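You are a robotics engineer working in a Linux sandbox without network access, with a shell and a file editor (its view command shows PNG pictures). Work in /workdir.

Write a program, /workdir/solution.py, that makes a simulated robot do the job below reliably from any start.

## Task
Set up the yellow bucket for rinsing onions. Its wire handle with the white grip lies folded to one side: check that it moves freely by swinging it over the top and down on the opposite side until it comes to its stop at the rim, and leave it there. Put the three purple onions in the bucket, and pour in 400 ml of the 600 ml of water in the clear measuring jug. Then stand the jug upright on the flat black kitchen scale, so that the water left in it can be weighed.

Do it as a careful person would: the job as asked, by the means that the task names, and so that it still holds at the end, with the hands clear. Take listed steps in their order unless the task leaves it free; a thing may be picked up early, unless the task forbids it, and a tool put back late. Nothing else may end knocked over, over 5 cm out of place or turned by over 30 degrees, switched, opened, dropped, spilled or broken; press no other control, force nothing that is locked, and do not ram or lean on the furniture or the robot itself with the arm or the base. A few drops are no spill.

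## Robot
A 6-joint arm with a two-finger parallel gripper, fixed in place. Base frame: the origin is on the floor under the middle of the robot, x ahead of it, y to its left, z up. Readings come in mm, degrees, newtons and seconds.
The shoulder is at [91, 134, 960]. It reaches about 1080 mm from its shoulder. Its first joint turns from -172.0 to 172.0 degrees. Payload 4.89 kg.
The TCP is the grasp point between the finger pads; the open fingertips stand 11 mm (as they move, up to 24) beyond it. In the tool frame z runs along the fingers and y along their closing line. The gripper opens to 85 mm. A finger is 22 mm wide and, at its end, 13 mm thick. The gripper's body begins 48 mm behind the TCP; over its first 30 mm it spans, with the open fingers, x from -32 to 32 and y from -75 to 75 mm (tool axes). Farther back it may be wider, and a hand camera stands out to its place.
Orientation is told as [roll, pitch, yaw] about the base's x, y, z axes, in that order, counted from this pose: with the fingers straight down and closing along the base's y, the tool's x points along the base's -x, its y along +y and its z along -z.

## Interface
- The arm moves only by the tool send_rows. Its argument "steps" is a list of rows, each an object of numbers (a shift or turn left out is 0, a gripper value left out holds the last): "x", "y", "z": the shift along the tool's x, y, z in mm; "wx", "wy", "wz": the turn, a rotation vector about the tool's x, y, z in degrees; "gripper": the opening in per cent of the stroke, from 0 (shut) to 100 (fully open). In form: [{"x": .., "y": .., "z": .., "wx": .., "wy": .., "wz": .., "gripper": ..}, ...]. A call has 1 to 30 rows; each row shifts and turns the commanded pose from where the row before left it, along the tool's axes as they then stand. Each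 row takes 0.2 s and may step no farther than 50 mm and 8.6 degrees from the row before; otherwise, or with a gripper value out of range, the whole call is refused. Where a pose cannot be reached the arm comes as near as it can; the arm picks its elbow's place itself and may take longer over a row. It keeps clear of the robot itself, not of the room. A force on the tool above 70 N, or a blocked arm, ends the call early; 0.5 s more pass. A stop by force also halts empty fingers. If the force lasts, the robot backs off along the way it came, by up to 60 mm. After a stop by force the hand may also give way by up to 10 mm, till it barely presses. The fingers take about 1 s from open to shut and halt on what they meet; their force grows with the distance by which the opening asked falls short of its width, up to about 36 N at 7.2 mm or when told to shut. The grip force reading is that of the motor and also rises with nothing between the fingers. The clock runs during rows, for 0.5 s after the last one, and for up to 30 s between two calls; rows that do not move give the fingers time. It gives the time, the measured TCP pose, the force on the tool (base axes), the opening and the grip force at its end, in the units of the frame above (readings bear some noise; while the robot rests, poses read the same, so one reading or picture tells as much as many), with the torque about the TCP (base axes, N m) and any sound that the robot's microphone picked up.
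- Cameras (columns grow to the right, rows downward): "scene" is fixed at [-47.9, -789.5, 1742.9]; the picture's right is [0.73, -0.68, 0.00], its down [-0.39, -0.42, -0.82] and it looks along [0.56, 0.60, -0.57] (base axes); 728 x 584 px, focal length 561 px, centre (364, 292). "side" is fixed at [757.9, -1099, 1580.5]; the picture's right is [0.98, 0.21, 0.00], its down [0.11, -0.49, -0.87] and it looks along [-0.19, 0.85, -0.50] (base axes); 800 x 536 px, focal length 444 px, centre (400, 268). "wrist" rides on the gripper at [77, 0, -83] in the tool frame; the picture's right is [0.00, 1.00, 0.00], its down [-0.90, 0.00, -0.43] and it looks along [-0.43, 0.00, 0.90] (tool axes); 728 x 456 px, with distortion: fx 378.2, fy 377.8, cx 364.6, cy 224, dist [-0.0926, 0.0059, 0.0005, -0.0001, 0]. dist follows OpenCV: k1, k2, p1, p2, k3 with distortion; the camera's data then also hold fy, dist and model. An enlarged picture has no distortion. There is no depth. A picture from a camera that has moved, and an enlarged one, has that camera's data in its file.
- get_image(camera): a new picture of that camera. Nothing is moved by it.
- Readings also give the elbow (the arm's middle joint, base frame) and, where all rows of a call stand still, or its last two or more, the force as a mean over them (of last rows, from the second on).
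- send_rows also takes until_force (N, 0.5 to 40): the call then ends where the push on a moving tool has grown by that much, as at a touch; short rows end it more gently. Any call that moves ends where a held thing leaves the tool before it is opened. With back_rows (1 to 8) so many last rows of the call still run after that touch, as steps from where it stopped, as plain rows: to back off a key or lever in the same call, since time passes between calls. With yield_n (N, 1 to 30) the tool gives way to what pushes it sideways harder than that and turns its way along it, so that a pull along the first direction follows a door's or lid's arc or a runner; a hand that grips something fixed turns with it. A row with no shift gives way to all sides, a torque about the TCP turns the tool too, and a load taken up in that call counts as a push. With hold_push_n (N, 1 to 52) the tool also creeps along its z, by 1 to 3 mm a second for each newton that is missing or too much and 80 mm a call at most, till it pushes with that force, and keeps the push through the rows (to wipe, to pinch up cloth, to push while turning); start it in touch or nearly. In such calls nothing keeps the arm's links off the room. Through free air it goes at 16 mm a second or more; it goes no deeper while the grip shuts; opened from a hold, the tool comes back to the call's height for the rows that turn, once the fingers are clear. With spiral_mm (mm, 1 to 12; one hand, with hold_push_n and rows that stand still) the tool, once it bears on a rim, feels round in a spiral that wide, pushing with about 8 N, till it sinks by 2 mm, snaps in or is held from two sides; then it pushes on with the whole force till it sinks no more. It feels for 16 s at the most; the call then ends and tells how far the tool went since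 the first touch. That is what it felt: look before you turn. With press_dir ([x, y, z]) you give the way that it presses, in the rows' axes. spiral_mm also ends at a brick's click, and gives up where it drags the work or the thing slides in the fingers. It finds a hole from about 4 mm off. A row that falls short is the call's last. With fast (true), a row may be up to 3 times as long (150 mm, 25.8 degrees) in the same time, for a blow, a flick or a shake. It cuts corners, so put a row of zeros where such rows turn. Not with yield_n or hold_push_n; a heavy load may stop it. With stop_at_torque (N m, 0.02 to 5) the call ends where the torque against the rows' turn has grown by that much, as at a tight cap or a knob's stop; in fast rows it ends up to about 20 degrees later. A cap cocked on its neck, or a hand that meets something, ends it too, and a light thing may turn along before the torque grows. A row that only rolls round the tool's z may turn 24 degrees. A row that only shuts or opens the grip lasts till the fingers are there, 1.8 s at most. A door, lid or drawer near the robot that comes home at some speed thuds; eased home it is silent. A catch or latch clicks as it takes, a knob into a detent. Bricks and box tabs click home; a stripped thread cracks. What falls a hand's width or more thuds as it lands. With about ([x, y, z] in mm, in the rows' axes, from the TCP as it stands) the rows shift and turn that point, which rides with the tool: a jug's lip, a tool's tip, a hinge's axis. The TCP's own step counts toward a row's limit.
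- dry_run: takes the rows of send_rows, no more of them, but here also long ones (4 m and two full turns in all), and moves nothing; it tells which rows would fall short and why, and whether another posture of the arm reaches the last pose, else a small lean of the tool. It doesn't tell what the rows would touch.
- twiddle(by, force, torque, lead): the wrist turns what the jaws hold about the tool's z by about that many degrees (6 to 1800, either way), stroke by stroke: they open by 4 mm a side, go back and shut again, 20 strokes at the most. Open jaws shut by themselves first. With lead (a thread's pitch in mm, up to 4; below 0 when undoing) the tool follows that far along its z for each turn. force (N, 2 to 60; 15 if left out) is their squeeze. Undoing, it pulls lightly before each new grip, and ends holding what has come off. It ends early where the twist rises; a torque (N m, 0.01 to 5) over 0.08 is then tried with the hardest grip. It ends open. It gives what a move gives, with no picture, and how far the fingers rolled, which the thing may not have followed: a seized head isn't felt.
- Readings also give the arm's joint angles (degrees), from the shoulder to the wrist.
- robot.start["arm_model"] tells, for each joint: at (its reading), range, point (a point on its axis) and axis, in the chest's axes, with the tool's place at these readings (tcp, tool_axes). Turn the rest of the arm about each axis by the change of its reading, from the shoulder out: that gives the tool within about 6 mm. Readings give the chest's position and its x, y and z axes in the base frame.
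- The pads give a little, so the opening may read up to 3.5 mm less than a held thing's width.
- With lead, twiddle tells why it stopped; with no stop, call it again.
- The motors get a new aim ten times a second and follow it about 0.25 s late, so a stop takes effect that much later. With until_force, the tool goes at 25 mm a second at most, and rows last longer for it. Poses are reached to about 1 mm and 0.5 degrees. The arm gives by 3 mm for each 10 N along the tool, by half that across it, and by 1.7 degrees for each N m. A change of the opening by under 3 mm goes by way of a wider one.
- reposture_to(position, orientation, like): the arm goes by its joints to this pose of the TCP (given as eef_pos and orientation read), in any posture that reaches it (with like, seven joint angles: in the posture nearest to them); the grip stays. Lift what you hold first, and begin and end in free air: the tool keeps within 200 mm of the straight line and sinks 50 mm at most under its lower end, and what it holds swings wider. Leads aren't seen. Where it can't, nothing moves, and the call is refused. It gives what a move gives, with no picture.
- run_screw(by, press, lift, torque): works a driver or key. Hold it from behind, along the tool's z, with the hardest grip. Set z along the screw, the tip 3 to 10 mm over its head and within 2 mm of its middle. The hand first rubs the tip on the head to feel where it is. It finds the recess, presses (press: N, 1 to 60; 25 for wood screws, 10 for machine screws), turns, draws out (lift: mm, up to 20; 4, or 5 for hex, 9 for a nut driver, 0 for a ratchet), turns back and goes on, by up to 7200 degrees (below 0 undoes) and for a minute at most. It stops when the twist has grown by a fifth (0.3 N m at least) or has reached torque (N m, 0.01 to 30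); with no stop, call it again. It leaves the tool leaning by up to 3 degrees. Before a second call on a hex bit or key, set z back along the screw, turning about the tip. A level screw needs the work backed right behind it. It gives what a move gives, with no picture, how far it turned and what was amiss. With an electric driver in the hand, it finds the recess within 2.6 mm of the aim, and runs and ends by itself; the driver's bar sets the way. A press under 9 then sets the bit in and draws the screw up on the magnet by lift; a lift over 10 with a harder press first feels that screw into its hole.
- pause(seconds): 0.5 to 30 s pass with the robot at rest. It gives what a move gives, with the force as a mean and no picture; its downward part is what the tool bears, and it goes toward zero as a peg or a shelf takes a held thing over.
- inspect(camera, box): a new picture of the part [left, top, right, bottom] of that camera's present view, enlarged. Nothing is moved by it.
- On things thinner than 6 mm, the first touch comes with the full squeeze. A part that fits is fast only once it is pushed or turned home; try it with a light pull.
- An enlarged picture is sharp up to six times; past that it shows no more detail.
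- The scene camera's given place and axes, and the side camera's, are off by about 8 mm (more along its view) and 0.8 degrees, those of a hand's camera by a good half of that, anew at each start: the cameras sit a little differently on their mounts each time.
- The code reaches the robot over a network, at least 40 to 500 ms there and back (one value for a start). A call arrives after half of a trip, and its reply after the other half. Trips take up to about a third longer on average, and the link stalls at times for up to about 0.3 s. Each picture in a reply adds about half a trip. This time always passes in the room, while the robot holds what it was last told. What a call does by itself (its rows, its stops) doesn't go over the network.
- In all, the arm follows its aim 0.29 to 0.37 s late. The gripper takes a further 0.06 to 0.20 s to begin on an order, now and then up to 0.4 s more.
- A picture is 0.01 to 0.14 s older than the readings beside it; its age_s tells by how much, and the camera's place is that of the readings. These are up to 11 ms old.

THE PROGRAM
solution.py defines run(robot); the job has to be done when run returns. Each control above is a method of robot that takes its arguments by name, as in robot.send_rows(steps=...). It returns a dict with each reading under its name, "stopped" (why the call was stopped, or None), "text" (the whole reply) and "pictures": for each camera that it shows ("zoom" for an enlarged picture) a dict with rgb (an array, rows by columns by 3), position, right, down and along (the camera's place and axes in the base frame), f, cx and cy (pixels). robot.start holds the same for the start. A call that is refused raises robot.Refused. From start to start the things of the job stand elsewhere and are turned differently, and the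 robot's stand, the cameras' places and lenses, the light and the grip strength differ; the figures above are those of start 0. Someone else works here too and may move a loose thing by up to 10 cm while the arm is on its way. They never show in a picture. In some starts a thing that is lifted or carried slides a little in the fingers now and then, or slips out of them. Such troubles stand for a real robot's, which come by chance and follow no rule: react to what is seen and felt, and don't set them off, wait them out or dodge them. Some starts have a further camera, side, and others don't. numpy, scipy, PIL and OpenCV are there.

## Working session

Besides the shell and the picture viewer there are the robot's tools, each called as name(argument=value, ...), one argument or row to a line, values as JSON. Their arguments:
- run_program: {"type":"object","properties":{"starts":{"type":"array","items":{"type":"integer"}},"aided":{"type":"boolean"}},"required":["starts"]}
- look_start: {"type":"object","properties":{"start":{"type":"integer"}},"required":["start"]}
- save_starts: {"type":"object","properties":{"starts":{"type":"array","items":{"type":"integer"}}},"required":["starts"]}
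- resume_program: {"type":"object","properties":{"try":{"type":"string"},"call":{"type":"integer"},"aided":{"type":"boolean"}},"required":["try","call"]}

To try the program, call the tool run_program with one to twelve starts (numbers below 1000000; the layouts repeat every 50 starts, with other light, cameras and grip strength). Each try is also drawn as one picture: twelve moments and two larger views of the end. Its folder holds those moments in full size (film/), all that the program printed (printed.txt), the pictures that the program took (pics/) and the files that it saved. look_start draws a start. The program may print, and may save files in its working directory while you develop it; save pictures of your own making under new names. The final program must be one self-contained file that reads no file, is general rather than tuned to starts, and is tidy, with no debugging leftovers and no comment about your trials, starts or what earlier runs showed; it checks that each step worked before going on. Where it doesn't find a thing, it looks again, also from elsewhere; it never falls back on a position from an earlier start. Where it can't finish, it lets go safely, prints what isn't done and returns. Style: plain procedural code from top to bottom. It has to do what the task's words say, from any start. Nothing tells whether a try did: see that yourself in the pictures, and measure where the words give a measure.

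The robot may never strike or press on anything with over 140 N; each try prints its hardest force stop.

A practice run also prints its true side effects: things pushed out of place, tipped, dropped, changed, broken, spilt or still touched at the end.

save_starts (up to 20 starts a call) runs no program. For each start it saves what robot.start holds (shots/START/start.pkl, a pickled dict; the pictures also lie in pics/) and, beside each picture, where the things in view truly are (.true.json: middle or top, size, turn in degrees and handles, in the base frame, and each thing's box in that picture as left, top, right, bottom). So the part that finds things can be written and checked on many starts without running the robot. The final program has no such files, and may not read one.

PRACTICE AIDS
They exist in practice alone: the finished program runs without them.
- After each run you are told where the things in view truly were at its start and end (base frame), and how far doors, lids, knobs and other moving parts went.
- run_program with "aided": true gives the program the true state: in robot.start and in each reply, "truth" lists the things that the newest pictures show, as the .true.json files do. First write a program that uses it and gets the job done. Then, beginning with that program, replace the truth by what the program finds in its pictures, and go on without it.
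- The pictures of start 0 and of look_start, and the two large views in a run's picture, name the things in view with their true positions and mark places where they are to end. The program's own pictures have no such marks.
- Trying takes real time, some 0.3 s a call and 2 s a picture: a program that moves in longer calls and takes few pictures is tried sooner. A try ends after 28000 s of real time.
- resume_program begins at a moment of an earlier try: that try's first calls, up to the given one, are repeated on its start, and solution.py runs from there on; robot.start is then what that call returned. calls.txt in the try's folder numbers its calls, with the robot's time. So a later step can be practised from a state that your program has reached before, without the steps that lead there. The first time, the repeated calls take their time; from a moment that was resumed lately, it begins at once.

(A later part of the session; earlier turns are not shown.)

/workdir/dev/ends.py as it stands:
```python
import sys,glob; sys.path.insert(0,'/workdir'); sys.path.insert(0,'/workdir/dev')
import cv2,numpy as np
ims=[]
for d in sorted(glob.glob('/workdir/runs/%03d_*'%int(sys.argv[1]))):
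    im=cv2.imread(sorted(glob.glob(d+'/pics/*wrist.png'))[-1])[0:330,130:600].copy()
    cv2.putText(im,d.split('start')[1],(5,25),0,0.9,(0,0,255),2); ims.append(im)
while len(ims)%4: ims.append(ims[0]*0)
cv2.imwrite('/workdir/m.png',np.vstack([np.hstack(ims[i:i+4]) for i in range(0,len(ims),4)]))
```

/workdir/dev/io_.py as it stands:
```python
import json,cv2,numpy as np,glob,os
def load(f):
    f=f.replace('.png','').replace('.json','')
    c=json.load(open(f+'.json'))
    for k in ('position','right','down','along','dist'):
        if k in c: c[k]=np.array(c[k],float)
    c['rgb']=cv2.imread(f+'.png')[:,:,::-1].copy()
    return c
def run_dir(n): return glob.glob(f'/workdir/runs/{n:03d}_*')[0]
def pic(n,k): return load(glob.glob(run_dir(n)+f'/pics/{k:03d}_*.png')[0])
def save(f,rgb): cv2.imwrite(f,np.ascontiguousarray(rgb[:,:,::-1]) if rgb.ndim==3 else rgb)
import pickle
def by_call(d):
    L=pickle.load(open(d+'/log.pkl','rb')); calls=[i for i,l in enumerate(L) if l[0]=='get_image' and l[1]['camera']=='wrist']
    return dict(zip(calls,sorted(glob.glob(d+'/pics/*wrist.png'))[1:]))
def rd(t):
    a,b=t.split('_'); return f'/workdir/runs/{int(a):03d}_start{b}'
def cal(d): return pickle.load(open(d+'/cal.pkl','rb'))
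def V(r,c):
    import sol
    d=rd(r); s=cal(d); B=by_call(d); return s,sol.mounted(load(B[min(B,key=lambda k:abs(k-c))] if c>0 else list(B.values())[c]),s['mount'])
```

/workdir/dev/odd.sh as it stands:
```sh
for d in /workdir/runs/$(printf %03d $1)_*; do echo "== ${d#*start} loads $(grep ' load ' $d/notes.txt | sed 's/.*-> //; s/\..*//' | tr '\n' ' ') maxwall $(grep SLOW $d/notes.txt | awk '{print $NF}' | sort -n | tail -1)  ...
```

run_program(
  starts=[300,301,303,304,306,307,308,309,310,311,320,321],
)

```text
start 300: the program ran to its end; ended at 483 s after 176 calls; force stops 0; side effects: none; picture: runs/038_start300/film.png
truly, at the start (base frame, mm): bucket handle middle [752.0, 172.0, 1138.0], turned to -93.0 degrees (shut 93.0, open -93.0); red onion middle [769.0, -133.0, 932.0], turned -38.0 degrees; bucket middle [619.0, 173.0, 1032.0], turned -90.0 degrees; red onion middle [775.0, -32.0, 931.0], turned 8.0 degrees; red onion middle [851.0, -309.0, 926.0], turned 114.0 degrees; measuring jug middle [583.0, -273.0, 972.0], turned 48.0 degrees; kitchen scale pan top [662.0, -600.0, 918.0], turned -90.0 degrees
truly, at the end (base frame, mm): bucket handle middle [481.0, 180.0, 1138.0], turned to 93.0 degrees (shut 93.0, open -93.0); red onion middle [645.0, 222.0, 936.0], turned -79.0 degrees; bucket middle [614.0, 177.0, 1032.0], turned -91.0 degrees; red onion middle [612.0, 150.0, 934.0], turned -4.0 degrees; red onion middle [622.0, 190.0, 969.0], turned 164.0 degrees; measuring jug middle [651.0, -581.0, 990.0], turned 129.0 degrees; kitchen scale pan top [662.0, -600.0, 918.0], turned -90.0 degrees; kitchen scale middle [644.0, -600.0, 909.0], turned -90.0 degrees; large sizing ring middle [860.0, -664.0, 949.0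], turned 0.0 degrees; small sizing ring middle [705.0, -759.0, 936.0], turned 0.0 degrees; kitchen scale tare button middle [558.0, -655.0, 919.0], slid to -0.0 (shut 0.0, open 2.0); marker pen middle [874.0, -500.0, 909.0], turned -82.0 degrees; lid middle [1024.0, -570.0, 996.0], turned -90.0 degrees; onion middle [866.0, -824.0, 941.0], turned 0.0 degrees
truly, parts that move: bucket handle turns from 93 (shut) to -93 (open) degrees: -93 at the start, -93 to 93 on the way, 93 at the end; spray bottle trigger turns from 0 (shut) to 20 (open) degrees: -0 at the start, -0 to -0 on the way, -0 at the end; left packing bench drawer slides from 0 (shut) to 415 (open) mm: 0 at the start, 0 to 0 on the way, 0 at the end; kitchen scale tare button slides from 0 (shut) to 2 (open) mm: -0 at the start, -0 to -0 on the way, -0 at the end; right packing bench drawer slides from 0 (shut) to 415 (open) mm: 0 at the start, 0 to 0 on the way, 0 at the end
The job is done; 412 ml were poured.

start 301: the program ran to its end; ended at 503 s after 175 calls; force stops 0; side effects: none; picture: runs/038_start301/film.png
truly, at the start (base frame, mm): bucket handle middle [643.0, 167.0, 1138.0], turned to -93.0 degrees (shut 93.0, open -93.0); red onion middle [490.0, 51.0, 932.0], turned 85.0 degrees; bucket middle [614.0, 297.0, 1032.0], turned -167.0 degrees; red onion middle [692.0, -97.0, 931.0], turned -174.0 degrees; red onion middle [913.0, -40.0, 926.0], turned -13.0 degrees; measuring jug middle [645.0, -266.0, 972.0], turned 23.0 degrees; kitchen scale pan top [612.0, -500.0, 918.0], turned -90.0 degrees
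truly, at the end (base frame, mm): bucket handle middle [590.0, 428.0, 1138.0], turned to 93.0 degrees (shut 93.0, open -93.0); red onion middle [627.0, 296.0, 936.0], turned 143.0 degrees; bucket middle [618.0, 299.0, 1032.0], turned -168.0 degrees; red onion middle [689.0, 277.0, 931.0], turned -87.0 degrees; red onion middle [589.0, 237.0, 930.0], turned -7.0 degrees; measuring jug middle [600.0, -485.0, 990.0], turned 139.0 degrees; kitchen scale pan top [612.0, -500.0, 918.0], turned -90.0 degrees; large sizing ring middle [810.0, -564.0, 949.0], turned 0.0 degrees; kitchen scale middle [594.0, -500.0, 909.0], turned -90.0 degrees; small sizing ring middle [655.0, -659.0, 936.0], turned 0.0 degrees; kitchen scale tare button middle [508.0, -555.0, 919.0], slid to -0.0 (shut 0.0, open 2.0); marker pen middle [824.0, -400.0, 909.0], turned -82.0 degrees; lid middle [974.0, -470.0, 996.0], turned -90.0 degrees; onion middle [816.0, -724.0, 941.0], turned 0.0 degrees; onion middle [882.0, -680.0, 944.0], turned 0.0 degrees; sample box middle [974.0, -470.0, 949.0], turned -90.0 degrees
truly, parts that move: bucket handle turns from 93 (shut) to -93 (open) degrees: -93 at the start, -93 to 93 on the way, 93 at the end; kitchen scale tare button slides from 0 (shut) to 2 (open) mm: -0 at the start, -0 to -0 on the way, -0 at the end; spray bottle trigger turns from 0 (shut) to 20 (open) degrees: -0 at the start, -0 to -0 on the way, -0 at the end; left packing bench drawer slides from 0 (shut) to 415 (open) mm: 0 at the start, 0 to 0 on the way, 0 at the end
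The job is done; 396 ml were poured.

start 303: the program ran to its end; ended at 466 s after 160 calls; force stops 0; side effects: none; picture: runs/038_start303/film.png
truly, at the start (base frame, mm): bucket handle middle [549.0, 105.0, 1138.0], turned to -93.0 degrees (shut 93.0, open -93.0); red onion middle [567.0, -171.0, 932.0], turned -12.0 degrees; bucket middle [569.0, 236.0, 1032.0], turned 171.0 degrees; red onion middle [653.0, -12.0, 931.0], turned -102.0 degrees; red onion middle [770.0, -146.0, 926.0], turned 165.0 degrees; measuring jug middle [629.0, -359.0, 972.0], turned -13.0 degrees; kitchen scale pan top [612.0, -550.0, 918.0], turned -90.0 degrees
truly, at the end (base frame, mm): bucket handle middle [594.0, 369.0, 1138.0], turned to 93.0 degrees (shut 93.0, open -93.0); red onion middle [581.0, 226.0, 936.0], turned 72.0 degrees; bucket middle [574.0, 238.0, 1032.0], turned 171.0 degrees; red onion middle [649.0, 232.0, 931.0], turned -57.0 degrees; red onion middle [604.0, 308.0, 930.0], turned 104.0 degrees; measuring jug middle [602.0, -535.0, 990.0], turned 135.0 degrees; kitchen scale pan top [612.0, -550.0, 918.0], turned -90.0 degrees; kitchen scale middle [594.0, -550.0, 909.0], turned -90.0 degrees; large sizing ring middle [810.0, -614.0, 949.0], turned 0.0 degrees; small sizing ring middle [655.0, -709.0, 936.0], turned 0.0 degrees; kitchen scale tare button middle [508.0, -605.0, 919.0], slid to -0.0 (shut 0.0, open 2.0); marker pen middle [824.0, -450.0, 909.0], turned -82.0 degrees; lid middle [974.0, -520.0, 996.0], turned -90.0 degrees; onion middle [816.0, -774.0, 941.0], turned 0.0 degrees; onion middle [882.0, -730.0, 944.0], turned 0.0 degrees; sample box middle [974.0, -520.0, 949.0], turned -90.0 degrees
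truly, parts that move: bucket handle turns from 93 (shut) to -93 (open) degrees: -93 at the start, -93 to 93 on the way, 93 at the end; spray bottle trigger turns from 0 (shut) to 20 (open) degrees: -0 at the start, -0 to -0 on the way, -0 at the end; kitchen scale tare button slides from 0 (shut) to 2 (open) mm: -0 at the start, -0 to -0 on the way, -0 at the end
The job is done; 393 ml were poured.

start 304: the program ran to its end; ended at 516 s after 168 calls; force stops 0; side effects: none; picture: runs/038_start304/film.png
truly, at the start (base frame, mm): bucket handle middle [658.0, 209.0, 1138.0], turned to -93.0 degrees (shut 93.0, open -93.0); red onion middle [555.0, -203.0, 932.0], turned 0.0 degrees; bucket middle [529.0, 240.0, 1032.0], turned -104.0 degrees; red onion middle [450.0, -180.0, 931.0], turned 77.0 degrees; red onion middle [799.0, -155.0, 926.0], turned 100.0 degrees; measuring jug middle [550.0, -340.0, 972.0], turned -177.0 degrees; kitchen scale pan top [562.0, -550.0, 918.0], turned -90.0 degrees
truly, at the end (base frame, mm): bucket handle middle [399.0, 276.0, 1138.0], turned to 93.0 degrees (shut 93.0, open -93.0); red onion middle [536.0, 198.0, 935.0], turned 83.0 degrees; bucket middle [528.0, 244.0, 1032.0], turned -104.0 degrees; red onion middle [525.0, 258.0, 935.0], turned 134.0 degrees; red onion middle [599.0, 256.0, 929.0], turned -15.0 degrees; measuring jug middle [549.0, -537.0, 990.0], turned 137.0 degrees; kitchen scale pan top [562.0, -550.0, 918.0], turned -90.0 degrees; large sizing ring middle [760.0, -614.0, 949.0], turned 0.0 degrees; kitchen scale middle [544.0, -550.0, 909.0], turned -90.0 degrees; small sizing ring middle [605.0, -709.0, 936.0], turned 0.0 degrees; kitchen scale tare button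 middle [458.0, -605.0, 919.0], slid to -0.0 (shut 0.0, open 2.0); marker pen middle [774.0, -450.0, 909.0], turned -82.0 degrees; lid middle [924.0, -520.0, 996.0], turned -90.0 degrees; onion middle [766.0, -774.0, 941.0], turned 0.0 degrees; onion middle [832.0, -730.0, 944.0], turned 0.0 degrees; sample box middle [924.0, -520.0, 949.0], turned -90.0 degrees
truly, parts that move: bucket handle turns from 93 (shut) to -93 (open) degrees: -93 at the start, -93 to 93 on the way, 93 at the end; spray bottle trigger turns from 0 (shut) to 20 (open) degrees: -0 at the start, -0 to -0 on the way, -0 at the end; kitchen scale tare button slides from 0 (shut) to 2 (open) mm: -0 at the start, -0 to -0 on the way, -0 at the end; left packing bench drawer slides from 0 (shut) to 415 (open) mm: 0 at the start, 0 to 0 on the way, 0 at the end; right packing bench drawer slides from 0 (shut) to 415 (open) mm: 0 at the start, 0 to 0 on the way, 0 at the end
The job is done; 394 ml were poured.

start 306: the program ran to its end; ended at 516 s after 159 calls; force stops 0; side effects: none; picture: runs/038_start306/film.png
truly, at the start (base frame, mm): bucket handle middle [626.0, 50.0, 1138.0], turned to -93.0 degrees (shut 93.0, open -93.0); red onion middle [549.0, -43.0, 932.0], turned 144.0 degrees; bucket middle [602.0, 180.0, 1032.0], turned -170.0 degrees; red onion middle [644.0, -35.0, 931.0], turned -98.0 degrees; red onion middle [782.0, -218.0, 926.0], turned 164.0 degrees; measuring jug middle [520.0, -281.0, 972.0], turned 49.0 degrees; kitchen scale pan top [612.0, -550.0, 918.0], turned -90.0 degrees
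truly, at the end (base frame, mm): bucket handle middle [580.0, 313.0, 1138.0], turned to 93.0 degrees (shut 93.0, open -93.0); red onion middle [601.0, 193.0, 936.0], turned 177.0 degrees; bucket middle [604.0, 183.0, 1032.0], turned -170.0 degrees; red onion middle [549.0, 146.0, 934.0], turned -64.0 degrees; red onion middle [636.0, 115.0, 929.0], turned -115.0 degrees; measuring jug middle [603.0, -535.0, 990.0], turned 133.0 degrees; kitchen scale pan top [612.0, -550.0, 918.0], turned -90.0 degrees; kitchen scale middle [594.0, -550.0, 909.0], turned -90.0 degrees; large sizing ring middle [810.0, -614.0, 949.0], turned 0.0 degrees; small sizing ring middle [655.0, -709.0, 936.0], turned 0.0 degrees; kitchen scale tare button middle [508.0, -605.0, 919.0], slid to -0.0 (shut 0.0, open 2.0); marker pen middle [824.0, -450.0, 909.0], turned -82.0 degrees; lid middle [974.0, -520.0, 996.0], turned -90.0 degrees; onion middle [816.0, -774.0, 941.0], turned 0.0 degrees; onion middle [882.0, -730.0, 944.0], turned 0.0 degrees; sample box middle [974.0, -520.0, 949.0], turned -90.0 degrees
truly, parts that move: bucket handle turns from 93 (shut) to -93 (open) degrees: -93 at the start, -93 to 93 on the way, 93 at the end; kitchen scale tare button slides from 0 (shut) to 2 (open) mm: -0 at the start, -0 to -0 on the way, -0 at the end; spray bottle trigger turns from 0 (shut) to 20 (open) degrees: -0 at the start, -0 to -0 on the way, -0 at the end; left packing bench drawer slides from 0 (shut) to 415 (open) mm: 0 at the start, 0 to 0 on the way, 0 at the end; right packing bench drawer slides from 0 (shut) to 415 (open) mm: 0 at the start, 0 to 0 on the way, 0 at the end
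The job is done; 392 ml were poured.

start 307: the program ran to its end; ended at 508 s after 189 calls; force stops 0; side effects: none; picture: runs/038_start307/film.png
truly, at the start (base frame, mm): bucket handle middle [680.0, 37.0, 1138.0], turned to -93.0 degrees (shut 93.0, open -93.0); red onion middle [568.0, -21.0, 932.0], turned -1.0 degrees; bucket middle [680.0, 170.0, 1032.0], turned -180.0 degrees; red onion middle [712.0, -23.0, 931.0], turned 126.0 degrees; red onion middle [850.0, -150.0, 926.0], turned -76.0 degrees; measuring jug middle [624.0, -269.0, 972.0], turned 87.0 degrees; kitchen scale pan top [662.0, -550.0, 918.0], turned -90.0 degrees
truly, at the end (base frame, mm): bucket handle middle [684.0, 306.0, 1138.0], turned to 93.0 degrees (shut 93.0, open -93.0); red onion middle [698.0, 134.0, 936.0], turned 6.0 degrees; bucket middle [683.0, 173.0, 1032.0], turned 179.0 degrees; red onion middle [680.0, 198.0, 934.0], turned -175.0 degrees; red onion middle [624.0, 185.0, 930.0], turned -75.0 degrees; measuring jug middle [649.0, -535.0, 990.0], turned 130.0 degrees; kitchen scale pan top [662.0, -550.0, 918.0], turned -90.0 degrees; kitchen scale middle [644.0, -550.0, 909.0], turned -90.0 degrees; large sizing ring middle [860.0, -614.0, 949.0], turned 0.0 degrees; small sizing ring middle [705.0, -709.0, 936.0], turned 0.0 degrees; kitchen scale tare button middle [558.0, -605.0, 919.0], slid to -0.0 (shut 0.0, open 2.0); marker pen middle [874.0, -450.0, 909.0], turned -82.0 degrees; lid middle [1024.0, -520.0, 996.0], turned -90.0 degrees; onion middle [866.0, -774.0, 941.0], turned 0.0 degrees; onion middle [932.0, -730.0, 944.0], turned 0.0 degrees; sample box middle [1024.0, -520.0, 949.0], turned -90.0 degrees
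truly, parts that move: bucket handle turns from 93 (shut) to -93 (open) degrees: -93 at the start, -93 to 93 on the way, 93 at the end; kitchen scale tare button slides from 0 (shut) to 2 (open) mm: -0 at the start, -0 to -0 on the way, -0 at the end; spray bottle trigger turns from 0 (shut) to 20 (open) degrees: -0 at the start, -0 to -0 on the way, -0 at the end; left packing bench drawer slides from 0 (shut) to 415 (open) mm: 0 at the start, 0 to 0 on the way, 0 at the end; right packing bench drawer slides from 0 (shut) to 415 (open) mm: 0 at the start, 0 to 0 on the way, 0 at the end
The job is done; 401 ml were poured.

start 308: the program ran to its end; ended at 489 s after 178 calls; force stops 0; side effects: none; picture: runs/038_start308/film.png
truly, at the start (base frame, mm): bucket handle middle [736.0, 68.0, 1138.0], turned to -93.0 degrees (shut 93.0, open -93.0); red onion middle [491.0, -155.0, 932.0], turned 53.0 degrees; bucket middle [603.0, 66.0, 1032.0], turned -89.0 degrees; red onion middle [591.0, -168.0, 931.0], turned -78.0 degrees; red onion middle [788.0, -341.0, 926.0], turned -79.0 degrees; measuring jug middle [585.0, -319.0, 972.0], turned -79.0 degrees; kitchen scale pan top [612.0, -600.0, 918.0], turned -90.0 degrees
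truly, at the end (base frame, mm): bucket handle middle [464.0, 93.0, 1138.0], turned to 93.0 degrees (shut 93.0, open -93.0); red onion middle [604.0, 88.0, 936.0], turned 79.0 degrees; bucket middle [597.0, 88.0, 1032.0], turned -92.0 degrees; red onion middle [671.0, 82.0, 934.0], turned -87.0 degrees; red onion middle [640.0, 30.0, 929.0], turned 128.0 degrees; measuring jug middle [602.0, -585.0, 990.0], turned 135.0 degrees; kitchen scale pan top [612.0, -600.0, 918.0], turned -90.0 degrees; kitchen scale middle [594.0, -600.0, 909.0], turned -90.0 degrees; large sizing ring middle [810.0, -664.0, 949.0], turned 0.0 degrees; small sizing ring middle [655.0, -759.0, 936.0], turned 0.0 degrees; kitchen scale tare button middle [508.0, -655.0, 919.0], slid to -0.0 (shut 0.0, open 2.0); marker pen middle [824.0, -500.0, 909.0], turned -82.0 degrees; lid middle [974.0, -570.0, 996.0], turned -90.0 degrees; onion middle [816.0, -824.0, 941.0], turned 0.0 degrees; onion middle [882.0, -780.0, 944.0], turned 0.0 degrees; sample box middle [974.0, -570.0, 949.0], turned -90.0 degrees
truly, parts that move: bucket handle turns from 93 (shut) to -93 (open) degrees: -93 at the start, -93 to 93 on the way, 93 at the end; spray bottle trigger turns from 0 (shut) to 20 (open) degrees: -0 at the start, -0 to -0 on the way, -0 at the end; left packing bench drawer slides from 0 (shut) to 415 (open) mm: 0 at the start, 0 to 0 on the way, 0 at the end; kitchen scale tare button slides from 0 (shut) to 2 (open) mm: -0 at the start, -0 to -0 on the way, -0 at the end; right packing bench drawer slides from 0 (shut) to 415 (open) mm: 0 at the start, 0 to 0 on the way, 0 at the end
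The job is done; 401 ml were poured.

start 309: the program ran to its end; ended at 490 s after 174 calls; force stops 0; side effects: none; picture: runs/038_start309/film.png
truly, at the start (base frame, mm): bucket handle middle [690.0, 226.0, 1138.0], turned to -93.0 degrees (shut 93.0, open -93.0); red onion middle [618.0, -128.0, 932.0], turned -81.0 degrees; bucket middle [630.0, 108.0, 1032.0], turned -27.0 degrees; red onion middle [742.0, -244.0, 931.0], turned 80.0 degrees; red onion middle [821.0, -342.0, 926.0], turned 1.0 degrees; measuring jug middle [633.0, -379.0, 972.0], turned -22.0 degrees; kitchen scale pan top [662.0, -600.0, 918.0], turned -90.0 degrees
truly, at the end (base frame, mm): bucket handle middle [572.0, -16.0, 1138.0], turned to 93.0 degrees (shut 93.0, open -93.0); red onion middle [606.0, 122.0, 936.0], turned -85.0 degrees; bucket middle [631.0, 103.0, 1032.0], turned -26.0 degrees; red onion middle [689.0, 52.0, 929.0], turned -83.0 degrees; red onion middle [667.0, 108.0, 930.0], turned 41.0 degrees; measuring jug middle [655.0, -585.0, 990.0], turned 136.0 degrees; kitchen scale pan top [662.0, -600.0, 918.0], turned -90.0 degrees; kitchen scale middle [644.0, -600.0, 909.0], turned -90.0 degrees; large sizing ring middle [860.0, -664.0, 949.0], turned 0.0 degrees; small sizing ring middle [705.0, -759.0, 936.0], turned 0.0 degrees; kitchen scale tare button middle [558.0, -655.0, 919.0], slid to -0.0 (shut 0.0, open 2.0); marker pen middle [874.0, -500.0, 909.0], turned -82.0 degrees; lid middle [1024.0, -570.0, 996.0], turned -90.0 degrees; onion middle [866.0, -824.0, 941.0], turned 0.0 degrees; onion middle [932.0, -780.0, 944.0], turned 0.0 degrees
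truly, parts that move: bucket handle turns from 93 (shut) to -93 (open) degrees: -93 at the start, -93 to 93 on the way, 93 at the end; spray bottle trigger turns from 0 (shut) to 20 (open) degrees: -0 at the start, -0 to -0 on the way, -0 at the end; left packing bench drawer slides from 0 (shut) to 415 (open) mm: 0 at the start, 0 to 0 on the way, 0 at the end; kitchen scale tare button slides from 0 (shut) to 2 (open) mm: -0 at the start, -0 to -0 on the way, -0 at the end; right packing bench drawer slides from 0 (shut) to 415 (open) mm: 0 at the start, 0 to 0 on the way, 0 at the end
The job is done; 400 ml were poured.

start 310: the program ran to its end; ended at 538 s after 203 calls; force stops 0; side effects: none; picture: runs/038_start310/film.png
truly, at the start (base frame, mm): bucket handle middle [713.0, 164.0, 1138.0], turned to -93.0 degrees (shut 93.0, open -93.0); red onion middle [728.0, -47.0, 932.0], turned -22.0 degrees; bucket middle [582.0, 186.0, 1032.0], turned -99.0 degrees; red onion middle [696.0, -200.0, 931.0], turned 100.0 degrees; red onion middle [828.0, -328.0, 926.0], turned -165.0 degrees; measuring jug middle [499.0, -304.0, 972.0], turned 82.0 degrees; kitchen scale pan top [612.0, -550.0, 918.0], turned -90.0 degrees
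truly, at the end (base frame, mm): bucket handle middle [448.0, 214.0, 1138.0], turned to 93.0 degrees (shut 93.0, open -93.0); red onion middle [589.0, 251.0, 939.0], turned 5.0 degrees; bucket middle [578.0, 191.0, 1032.0], turned -100.0 degrees; red onion middle [593.0, 190.0, 935.0], turned 143.0 degrees; red onion middle [505.0, 203.0, 929.0], turned -44.0 degrees; measuring jug middle [604.0, -534.0, 990.0], turned 130.0 degrees; kitchen scale pan top [612.0, -550.0, 918.0], turned -90.0 degrees; kitchen scale middle [594.0, -550.0, 909.0], turned -90.0 degrees; large sizing ring middle [810.0, -614.0, 949.0], turned 0.0 degrees; small sizing ring middle [655.0, -709.0, 936.0], turned 0.0 degrees; kitchen scale tare button middle [508.0, -605.0, 919.0], slid to -0.0 (shut 0.0, open 2.0); marker pen middle [824.0, -450.0, 909.0], turned -82.0 degrees; lid middle [974.0, -520.0, 996.0], turned -90.0 degrees; onion middle [816.0, -774.0, 941.0], turned 0.0 degrees; onion middle [882.0, -730.0, 944.0], turned 0.0 degrees; sample box middle [974.0, -520.0, 949.0], turned -90.0 degrees
truly, parts that move: bucket handle turns from 93 (shut) to -93 (open) degrees: -93 at the start, -93 to 93 on the way, 93 at the end; kitchen scale tare button slides from 0 (shut) to 2 (open) mm: -0 at the start, -0 to -0 on the way, -0 at the end; spray bottle trigger turns from 0 (shut) to 20 (open) degrees: -0 at the start, -0 to -0 on the way, -0 at the end; left packing bench drawer slides from 0 (shut) to 415 (open) mm: 0 at the start, 0 to 0 on the way, 0 at the end; right packing bench drawer slides from 0 (shut) to 415 (open) mm: 0 at the start, 0 to 0 on the way, 0 at the end
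The job is done; 400 ml were poured.

start 311: the program ran to its end; ended at 508 s after 174 calls; force stops 0; side effects: none; picture: runs/038_start311/film.png
truly, at the start (base frame, mm): bucket handle middle [567.0, 373.0, 1138.0], turned to -93.0 degrees (shut 93.0, open -93.0); red onion middle [674.0, -61.0, 932.0], turned -57.0 degrees; bucket middle [594.0, 243.0, 1032.0], turned 12.0 degrees; red onion middle [455.0, -156.0, 931.0], turned -3.0 degrees; red onion middle [778.0, -174.0, 926.0], turned 18.0 degrees; measuring jug middle [592.0, -342.0, 972.0], turned 160.0 degrees; kitchen scale pan top [562.0, -550.0, 918.0], turned -90.0 degrees
truly, at the end (base frame, mm): bucket handle middle [626.0, 110.0, 1138.0], turned to 93.0 degrees (shut 93.0, open -93.0); red onion middle [607.0, 251.0, 936.0], turned -33.0 degrees; bucket middle [597.0, 240.0, 1032.0], turned 13.0 degrees; red onion middle [547.0, 245.0, 935.0], turned 79.0 degrees; red onion middle [561.0, 300.0, 933.0], turned 101.0 degrees; measuring jug middle [549.0, -537.0, 990.0], turned 131.0 degrees; kitchen scale pan top [562.0, -550.0, 918.0], turned -90.0 degrees; large sizing ring middle [760.0, -614.0, 949.0], turned 0.0 degrees; kitchen scale middle [544.0, -550.0, 909.0], turned -90.0 degrees; small sizing ring middle [605.0, -709.0, 936.0], turned 0.0 degrees; kitchen scale tare button middle [458.0, -605.0, 919.0], slid to -0.0 (shut 0.0, open 2.0); marker pen middle [774.0, -450.0, 909.0], turned -82.0 degrees; lid middle [924.0, -520.0, 996.0], turned -90.0 degrees; onion middle [766.0, -774.0, 941.0], turned 0.0 degrees; onion middle [832.0, -730.0, 944.0], turned 0.0 degrees; sample box middle [924.0, -520.0, 949.0], turned -90.0 degrees
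truly, parts that move: bucket handle turns from 93 (shut) to -93 (open) degrees: -93 at the start, -93 to 93 on the way, 93 at the end; spray bottle trigger turns from 0 (shut) to 20 (open) degrees: -0 at the start, -0 to -0 on the way, -0 at the end; kitchen scale tare button slides from 0 (shut) to 2 (open) mm: -0 at the start, -0 to -0 on the way, -0 at the end; left packing bench drawer slides from 0 (shut) to 415 (open) mm: 0 at the start, 0 to 0 on the way, 0 at the end; right packing bench drawer slides from 0 (shut) to 415 (open) mm: 0 at the start, 0 to 0 on the way, 0 at the end
The job is done; 398 ml were poured.

start 320: the program ran to its end; ended at 540 s after 186 calls; force stops 0; side effects: none; picture: runs/038_start320/film.png
truly, at the start (base frame, mm): bucket handle middle [627.0, 354.0, 1138.0], turned to -93.0 degrees (shut 93.0, open -93.0); red onion middle [536.0, -68.0, 932.0], turned -84.0 degrees; bucket middle [600.0, 224.0, 1032.0], turned -12.0 degrees; red onion middle [725.0, -72.0, 931.0], turned -28.0 degrees; red onion middle [911.0, -201.0, 926.0], turned 58.0 degrees; measuring jug middle [637.0, -292.0, 972.0], turned -113.0 degrees; kitchen scale pan top [612.0, -600.0, 918.0], turned -90.0 degrees
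truly, at the end (base frame, mm): bucket handle middle [600.0, 19.0, 1138.0], turned to 93.0 degrees (shut 93.0, open -93.0); red onion middle [592.0, 175.0, 936.0], turned -15.0 degrees; bucket middle [617.0, 151.0, 1032.0], turned -8.0 degrees; red onion middle [549.0, 114.0, 929.0], turned -118.0 degrees; red onion middle [659.0, 141.0, 930.0], turned 107.0 degrees; measuring jug middle [602.0, -583.0, 990.0], turned 134.0 degrees; kitchen scale pan top [612.0, -600.0, 918.0], turned -90.0 degrees; kitchen scale middle [594.0, -600.0, 909.0], turned -90.0 degrees; large sizing ring middle [810.0, -664.0, 949.0], turned 0.0 degrees; small sizing ring middle [655.0, -759.0, 936.0], turned 0.0 degrees; kitchen scale tare button middle [508.0, -655.0, 919.0], slid to -0.0 (shut 0.0, open 2.0); marker pen middle [824.0, -500.0, 909.0], turned -82.0 degrees; lid middle [974.0, -570.0, 996.0], turned -90.0 degrees; onion middle [816.0, -824.0, 941.0], turned 0.0 degrees; onion middle [882.0, -780.0, 944.0], turned 0.0 degrees; sample box middle [974.0, -570.0, 949.0], turned -90.0 degrees
truly, parts that move: bucket handle turns from 93 (shut) to -93 (open) degrees: -93 at the start, -93 to 93 on the way, 93 at the end; spray bottle trigger turns from 0 (shut) to 20 (open) degrees: -0 at the start, -0 to -0 on the way, -0 at the end; left packing bench drawer slides from 0 (shut) to 415 (open) mm: 0 at the start, 0 to 0 on the way, 0 at the end; kitchen scale tare button slides from 0 (shut) to 2 (open) mm: -0 at the start, -0 to -0 on the way, -0 at the end; right packing bench drawer slides from 0 (shut) to 415 (open) mm: 0 at the start, 0 to 0 on the way, 0 at the end
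The job is done; 397 ml were poured.

start 321: the program ran to its end; ended at 457 s after 168 calls; force stops 0; side effects: none; picture: runs/038_start321/film.png
truly, at the start (base frame, mm): bucket handle middle [467.0, 105.0, 1138.0], turned to -93.0 degrees (shut 93.0, open -93.0); red onion middle [482.0, -250.0, 932.0], turned -86.0 degrees; bucket middle [581.0, 172.0, 1032.0], turned 121.0 degrees; red onion middle [703.0, -98.0, 931.0], turned 140.0 degrees; red onion middle [939.0, -100.0, 926.0], turned 117.0 degrees; measuring jug middle [651.0, -294.0, 972.0], turned 80.0 degrees; kitchen scale pan top [612.0, -600.0, 918.0], turned -90.0 degrees
truly, at the end (base frame, mm): bucket handle middle [709.0, 245.0, 1138.0], turned to 93.0 degrees (shut 93.0, open -93.0); red onion middle [609.0, 178.0, 937.0], turned -52.0 degrees; bucket middle [594.0, 177.0, 1032.0], turned 120.0 degrees; red onion middle [587.0, 101.0, 932.0], turned -120.0 degrees; red onion middle [664.0, 207.0, 928.0], turned -79.0 degrees; measuring jug middle [602.0, -586.0, 990.0], turned 130.0 degrees; kitchen scale pan top [612.0, -600.0, 918.0], turned -90.0 degrees; kitchen scale middle [594.0, -600.0, 909.0], turned -90.0 degrees; large sizing ring middle [810.0, -664.0, 949.0], turned 0.0 degrees; small sizing ring middle [655.0, -759.0, 936.0], turned 0.0 degrees; kitchen scale tare button middle [508.0, -655.0, 919.0], slid to -0.0 (shut 0.0, open 2.0); marker pen middle [824.0, -500.0, 909.0], turned -82.0 degrees; lid middle [974.0, -570.0, 996.0], turned -90.0 degrees; onion middle [816.0, -824.0, 941.0], turned 0.0 degrees; onion middle [882.0, -780.0, 944.0], turned 0.0 degrees; sample box middle [974.0, -570.0, 949.0], turned -90.0 degrees
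truly, parts that move: bucket handle turns from 93 (shut) to -93 (open) degrees: -93 at the start, -93 to 93 on the way, 93 at the end; spray bottle trigger turns from 0 (shut) to 20 (open) degrees: -0 at the start, -0 to -0 on the way, -0 at the end; left packing bench drawer slides from 0 (shut) to 415 (open) mm: 0 at the start, 0 to 0 on the way, 0 at the end; kitchen scale tare button slides from 0 (shut) to 2 (open) mm: -0 at the start, -0 to -0 on the way, -0 at the end; right packing bench drawer slides from 0 (shut) to 415 (open) mm: 0 at the start, 0 to 0 on the way, 0 at the end
The job is done; 394 ml were poured.
```

```bash
cd /workdir && sh dev/odd.sh 38 && python3 dev/ends.py 38
```

```text
== 300 loads 760 759 528 397 369 347  maxwall 144s last [605.7, -540.2, 1045.1] gap 48.2
18 see_grip -> False;18 see_bare_wall -> False;21 see_grip -> False;
== 301 loads 782 758 533 392 368 362  maxwall 112s last [554.8, -443.8, 1036.5] gap 49.2

== 303 loads 759 756 574 417 362  maxwall 86s last [558.4, -490.9, 1034.6] gap 48.7

== 304 loads 757 760 531 405 377 366  maxwall 99s last [510.5, -489.5, 1045.5] gap 48.1

== 306 loads 769 758 540 403 366  maxwall 118s last [559.4, -492.7, 1033.8] gap 49.3

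== 307 loads 765 742 760 556 396 371 359  maxwall 97s last [604.4, -495.7, 1049.3] gap 47.2

== 308 loads 777 761 566 407 360  maxwall 109s last [559.9, -539.4, 1031.8] gap 49.2
67 see_onion_at -> None;67 onion_in_place -> False;67 take_onion -> False;83 bucket_in_place -> False;
== 309 loads 754 757 554 412 367 357  maxwall 140s last [610.4, -542.0, 1034.0] gap 49.3

== 310 loads 764 762 563 399 372 362  maxwall 100s last [558.3, -491.8, 1037.8] gap 48.1
98 count_onions_in_bucket -> 2;129 find_onions -> False;
== 311 loads 771 757 545 395 367 359  maxwall 105s last [509.9, -490.2, 1034.5] gap 49.4

== 320 loads 742 761 555 389 364  maxwall 110s last [560.6, -538.8, 1036.5] gap 48.9
32 bucket_in_place -> False;32 carry_handle_over -> False;42 see_grip -> False;
== 321 loads 754 758 501 399 363  maxwall 103s last [560.9, -541.0, 1042.2] gap 48.6
89 bucket_in_place -> False;
```

View /workdir/m.png

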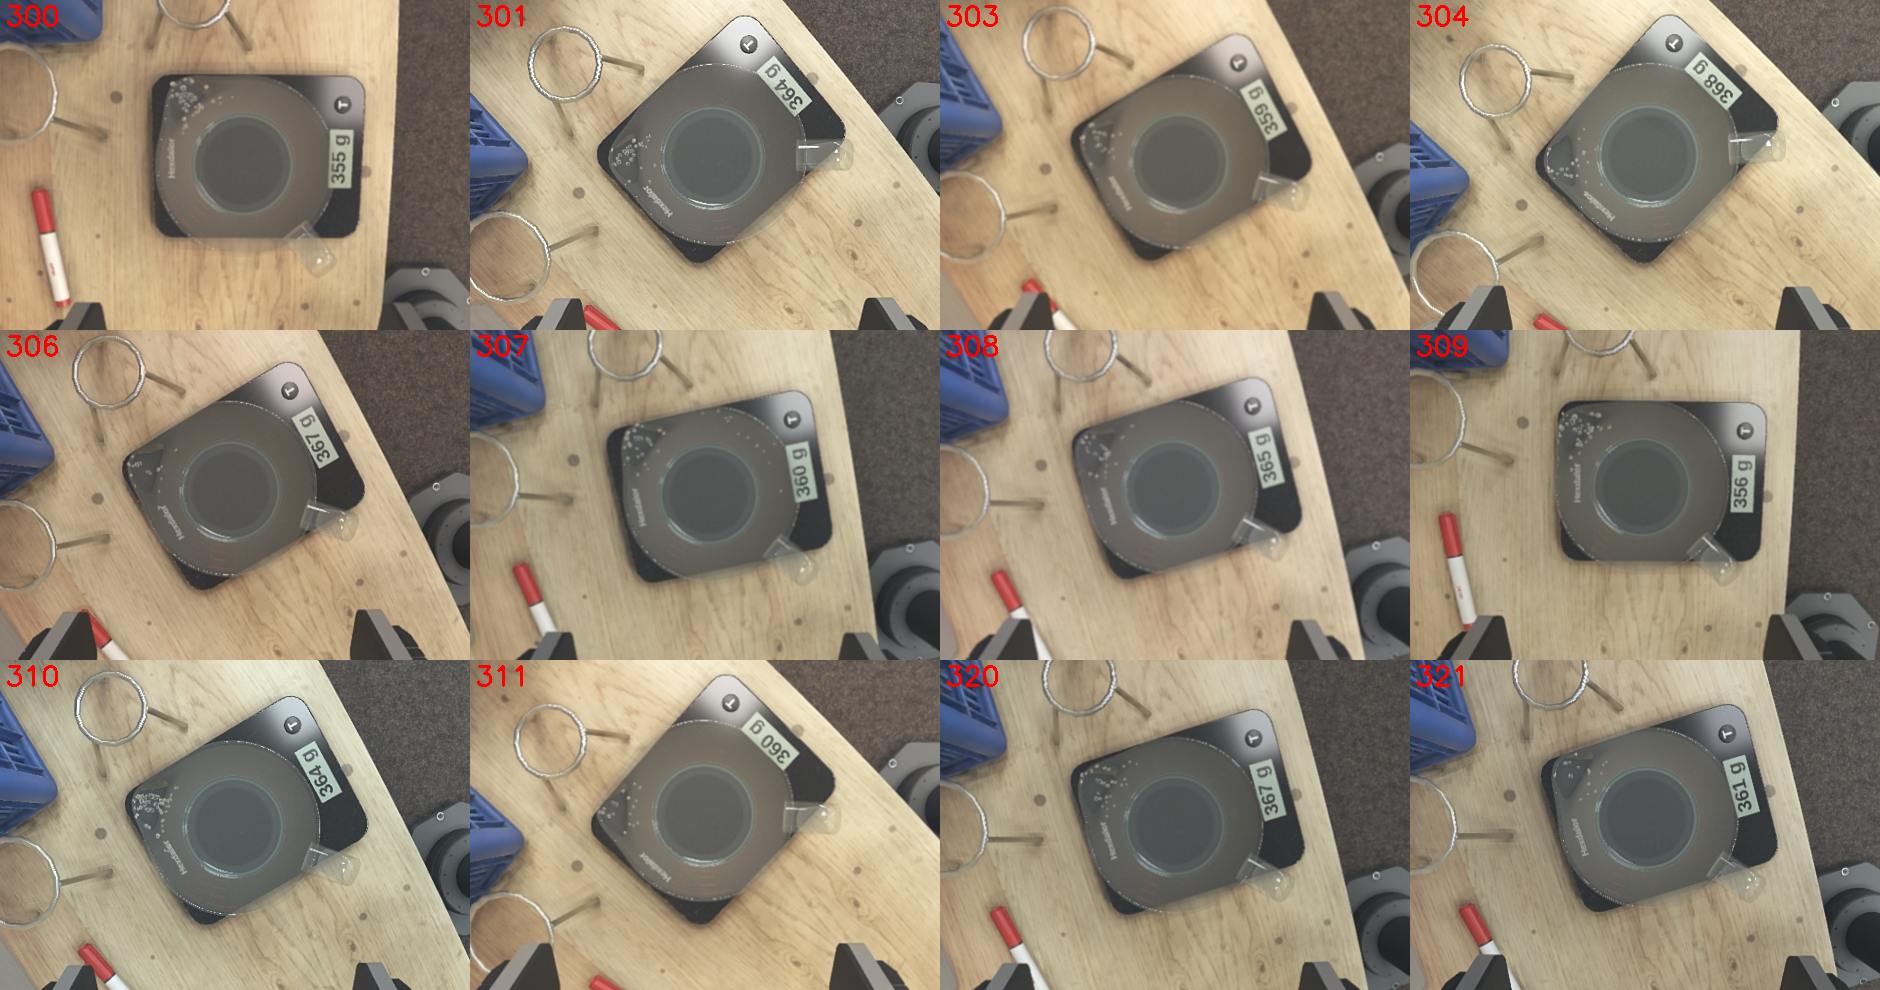

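```bash
cd /workdir && cat dev/n.sh dev/v.py; sed -n 1,200p runs/038_start308/notes.txt | awk '$1>=25 && $1<=110' | cut -c1-170
```

```text
grep -vE "fit_bucket|see_onions|see_clutter" /workdir/runs/$(printf %03d ${1%_*})_start${1#*_}/notes.txt | sed 's/t= *[0-9.]* //; s/  (.*s)$//; s/: the force on the tool changed.*tool got//' | cut -c1-${2:-140}
import sys; sys.path.insert(0,'/workdir/dev'); sys.path.insert(0,'/workdir')
import os
if os.path.exists("/workdir/m.png"): os.remove("/workdir/m.png")
import io_,mont
fs=[]
for a in sys.argv[3:]:
    r,cs=a.split(':'); B=io_.by_call(io_.rd(r)); fs+=[B[min(B,key=lambda k:abs(k-int(c)))] if int(c)>0 else list(B.values())[int(c)] for c in cs.split(',')]
mont.mont(fs,'/workdir/m.png',int(sys.argv[1]),int(sys.argv[2]))
  26 t=   0.0 fit_bucket -> [602.9, 67.9, 897.3]  (0.0s)
  26 t=   0.0 bucket_in_place -> True  (0.1s)
  34 t=   0.0 fit_bucket -> [596.8, 68.8, 897.3]  (0.0s)
  34 t=   0.0 bucket_in_place -> True  (0.1s)
  38 t=  98.4 carry_handle_over -> True  (4.2s)
  41 t=   0.0 fit_bucket -> [599.3, 69.4, 897.3]  (0.0s)
  41 t=   0.0 bucket_in_place -> True  (0.1s)
  41 t=   0.0 see_grip -> True  (0.0s)
  41 t=   0.0 find_grip -> 180  (0.3s)
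  44 t=   0.0 see_onion_at -> [489.0, -154.1, 927.3]  (0.0s)
  44 t=   0.0 onion_in_place -> True  (0.0s)
  47 t=   0.0 see_onion_at -> [487.8, -153.5, 927.3]  (0.0s)
  47 t=   0.0 onion_in_place -> True  (0.1s)
  50 t=   0.0 see_onion_at -> [486.1, -152.6, 927.3]  (0.0s)
  50 t=   0.0 onion_in_place -> True  (0.1s)
  52 t= 125.3 take_onion -> True  (1.3s)
  52 t= 125.3 plan_release -> [[614.3, 69.4, 972.3],arr]  (1.3s)
  55 t=   0.0 fit_bucket -> [599.5, 69.7, 897.3]  (0.0s)
  55 t=   0.0 bucket_in_place -> True  (0.0s)
  58 t= 147.9 lay_onion_in_bucket -> True  (2.3s)
  61 t=   0.0 see_onion_at -> [589.1, -167.0, 927.3]  (0.0s)
  61 t=   0.0 onion_in_place -> True  (0.0s)
  64 t=   0.0 see_onion_at -> [587.5, -166.1, 927.3]  (0.0s)
  64 t=   0.0 onion_in_place -> True  (0.0s)
  67 t=   0.0 see_onion_at -> None  (0.0s)
  67 t=   0.0 see_onions -> [[1028.4, -504.0, 927.3],[881.9, -413.3, 927.3],[838.8, -383.2, 927.3],[591.6, -167.3, 927.3],[802.7, -357.3, 927.3],[772.6, -335.8, 927.3]]  
  67 t=   0.0 onion_in_place -> False  (0.4s)
  67 t=   0.0 take_onion -> False  (1.8s)
  72 t=   0.0 see_onion_at -> [588.8, -166.7, 927.3]  (0.0s)
  72 t=   0.0 onion_in_place -> True  (0.0s)
  75 t=   0.0 see_onion_at -> [587.1, -166.1, 927.3]  (0.0s)
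  75 t=   0.0 onion_in_place -> True  (0.0s)
  78 t=   0.0 see_onion_at -> [585.9, -166.8, 927.3]  (0.0s)
  78 t=   0.0 onion_in_place -> True  (0.0s)
  80 t= 190.3 take_onion -> True  (2.4s)
  80 t= 190.3 plan_release -> [[614.5, 69.7, 972.3],arr]  (0.7s)
  83 t=   0.0 fit_bucket -> [596.3, 89.1, 897.3]  (0.0s)
  83 t=   0.0 bucket_in_place -> False  (0.1s)
  88 t=   0.0 fit_bucket -> [594.9, 88.4, 897.3]  (0.0s)
  88 t=   0.0 see_bucket -> [[594.9, 88.4, 897.3],None]  (0.2s)
  88 t=   0.0 find_bucket -> None  (0.3s)
  88 t=   0.0 plan_release -> [[609.0, 93.5, 972.3],arr]  (0.6s)
  91 t=   0.0 fit_bucket -> [596.7, 89.6, 897.3]  (0.0s)
  91 t=   0.0 bucket_in_place -> True  (0.0s)
  92 STOP stopped in row 14: the force on the tool changed by as much as was asked; the commanded pose now lies on the row's line, as far along as the tool got at [607.9,
  94 t= 223.6 lay_onion_in_bucket -> True  (3.3s)
  97 t=   0.0 see_onion_at -> [786.1, -338.7, 927.3]  (0.0s)
  97 t=   0.0 onion_in_place -> True  (0.1s)
 100 t=   0.0 see_onion_at -> [784.9, -337.3, 927.3]  (0.0s)
 100 t=   0.0 onion_in_place -> True  (0.0s)
 103 t=   0.0 see_onion_at -> [784.3, -336.5, 927.3]  (0.0s)
 103 t=   0.0 onion_in_place -> True  (0.0s)
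 105 t= 245.8 take_onion -> True  (1.5s)
 105 t= 245.8 plan_release -> [[608.2, 79.9, 972.3],arr]  (1.0s)
 108 t=   0.0 fit_bucket -> [596.5, 89.4, 897.3]  (0.0s)
 108 t=   0.0 bucket_in_place -> True  (0.0s)
 109 STOP stopped in row 14: the force on the tool changed by as much as was asked; the commanded pose now lies on the row's line, as far along as the tool got at [608.1,
```

```bash
cd /workdir && awk '$1>=25 && $1<=110' runs/038_start321/notes.txt | cut -c1-170
```

```text
  25 t=   0.0 fit_bucket -> [580.8, 171.3, 898.9]  (0.1s)
  25 t=   0.0 bucket_in_place -> True  (0.1s)
  33 t=   0.0 fit_bucket -> [585.2, 174.4, 898.9]  (0.1s)
  33 t=   0.0 bucket_in_place -> True  (0.1s)
  37 t=  89.5 carry_handle_over -> True  (6.2s)
  41 t=   0.0 fit_bucket -> [583.6, 173.4, 898.9]  (0.0s)
  41 t=   0.0 bucket_in_place -> True  (0.0s)
  41 t=   0.0 see_grip -> True  (0.0s)
  41 t=   0.0 find_grip -> 180  (0.2s)
  44 t=   0.0 see_onion_at -> [480.6, -248.8, 928.9]  (0.0s)
  44 t=   0.0 onion_in_place -> True  (0.0s)
  47 t=   0.0 see_onion_at -> [479.6, -248.1, 928.9]  (0.0s)
  47 t=   0.0 onion_in_place -> True  (0.0s)
  50 t=   0.0 see_onion_at -> [479.0, -247.7, 928.9]  (0.0s)
  50 t=   0.0 onion_in_place -> True  (0.0s)
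  52 t= 119.8 take_onion -> True  (1.0s)
  52 t= 119.8 plan_release -> [[597.7, 168.2, 973.9],arr]  (1.2s)
  55 t=   0.0 fit_bucket -> [583.4, 170.9, 898.9]  (0.0s)
  55 t=   0.0 bucket_in_place -> True  (0.0s)
  58 t= 143.8 lay_onion_in_bucket -> True  (2.5s)
  61 t=   0.0 see_onion_at -> [701.1, -97.0, 928.9]  (0.0s)
  61 t=   0.0 onion_in_place -> True  (0.1s)
  64 t=   0.0 see_onion_at -> [699.5, -96.1, 928.9]  (0.0s)
  64 t=   0.0 onion_in_place -> True  (0.1s)
  67 t=   0.0 see_onion_at -> [698.4, -95.7, 928.9]  (0.0s)
  67 t=   0.0 onion_in_place -> True  (0.1s)
  69 t= 163.9 take_onion -> True  (1.1s)
  69 t= 163.9 plan_release -> [[597.5, 165.8, 973.9],arr]  (0.9s)
  72 t=   0.0 fit_bucket -> [583.3, 171.0, 898.9]  (0.0s)
  72 t=   0.0 bucket_in_place -> True  (0.0s)
  73 STOP stopped in row 14: the force on the tool changed by as much as was asked; the commanded pose now lies on the row's line, as far along as the tool got at [597.8,
  75 t= 185.8 lay_onion_in_bucket -> True  (1.6s)
  78 t=   0.0 see_onion_at -> [940.1, -100.2, 928.9]  (0.0s)
  78 t=   0.0 onion_in_place -> True  (0.0s)
  81 t=   0.0 see_onion_at -> [941.5, -99.8, 928.9]  (0.0s)
  81 t=   0.0 onion_in_place -> True  (0.1s)
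  84 t=   0.0 see_onion_at -> [942.8, -99.9, 928.9]  (0.0s)
  84 t=   0.0 onion_in_place -> True  (0.1s)
  86 t= 209.2 take_onion -> True  (1.6s)
  86 t= 209.2 plan_release -> [[556.5, 148.5, 973.9],arr]  (1.0s)
  89 t=   0.0 fit_bucket -> [596.8, 177.8, 898.9]  (0.0s)
  89 t=   0.0 bucket_in_place -> False  (0.0s)
  94 t=   0.0 fit_bucket -> [593.3, 175.4, 898.9]  (0.0s)
  94 t=   0.0 see_bucket -> [[593.5, 175.5, 898.9],212.3]  (0.4s)
  94 t=   0.0 find_bucket -> None  (0.6s)
  94 t=   0.0 plan_release -> [[607.6, 180.6, 973.9],arr]  (1.0s)
  97 t=   0.0 fit_bucket -> [595.7, 176.6, 898.9]  (0.0s)
  97 t=   0.0 bucket_in_place -> True  (0.0s)
  98 STOP stopped in row 14: the force on the tool changed by as much as was asked; the commanded pose now lies on the row's line, as far along as the tool got at [606.8,
 100 t= 245.6 lay_onion_in_bucket -> True  (3.6s)
 103 t=   0.0 fit_bucket -> [593.7, 176.0, 898.9]  (0.0s)
 103 t=   0.0 see_bucket -> [[593.7, 176.0, 898.9],None]  (0.4s)
 103 t=   0.0 see_onions_in_bucket -> [[607.2, 179.2, 932.9],[660.2, 205.0, 932.9],[583.6, 105.5, 932.9]]  (0.0s)
 103 t=   0.0 count_onions_in_bucket -> 3  (0.6s)
 106 t=   0.0 see_jug -> [647.5, -308.0, 898.9]  (0.8s)
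 109 t=   0.0 see_jug -> [647.5, -309.5, 898.9]  (0.9s)
```

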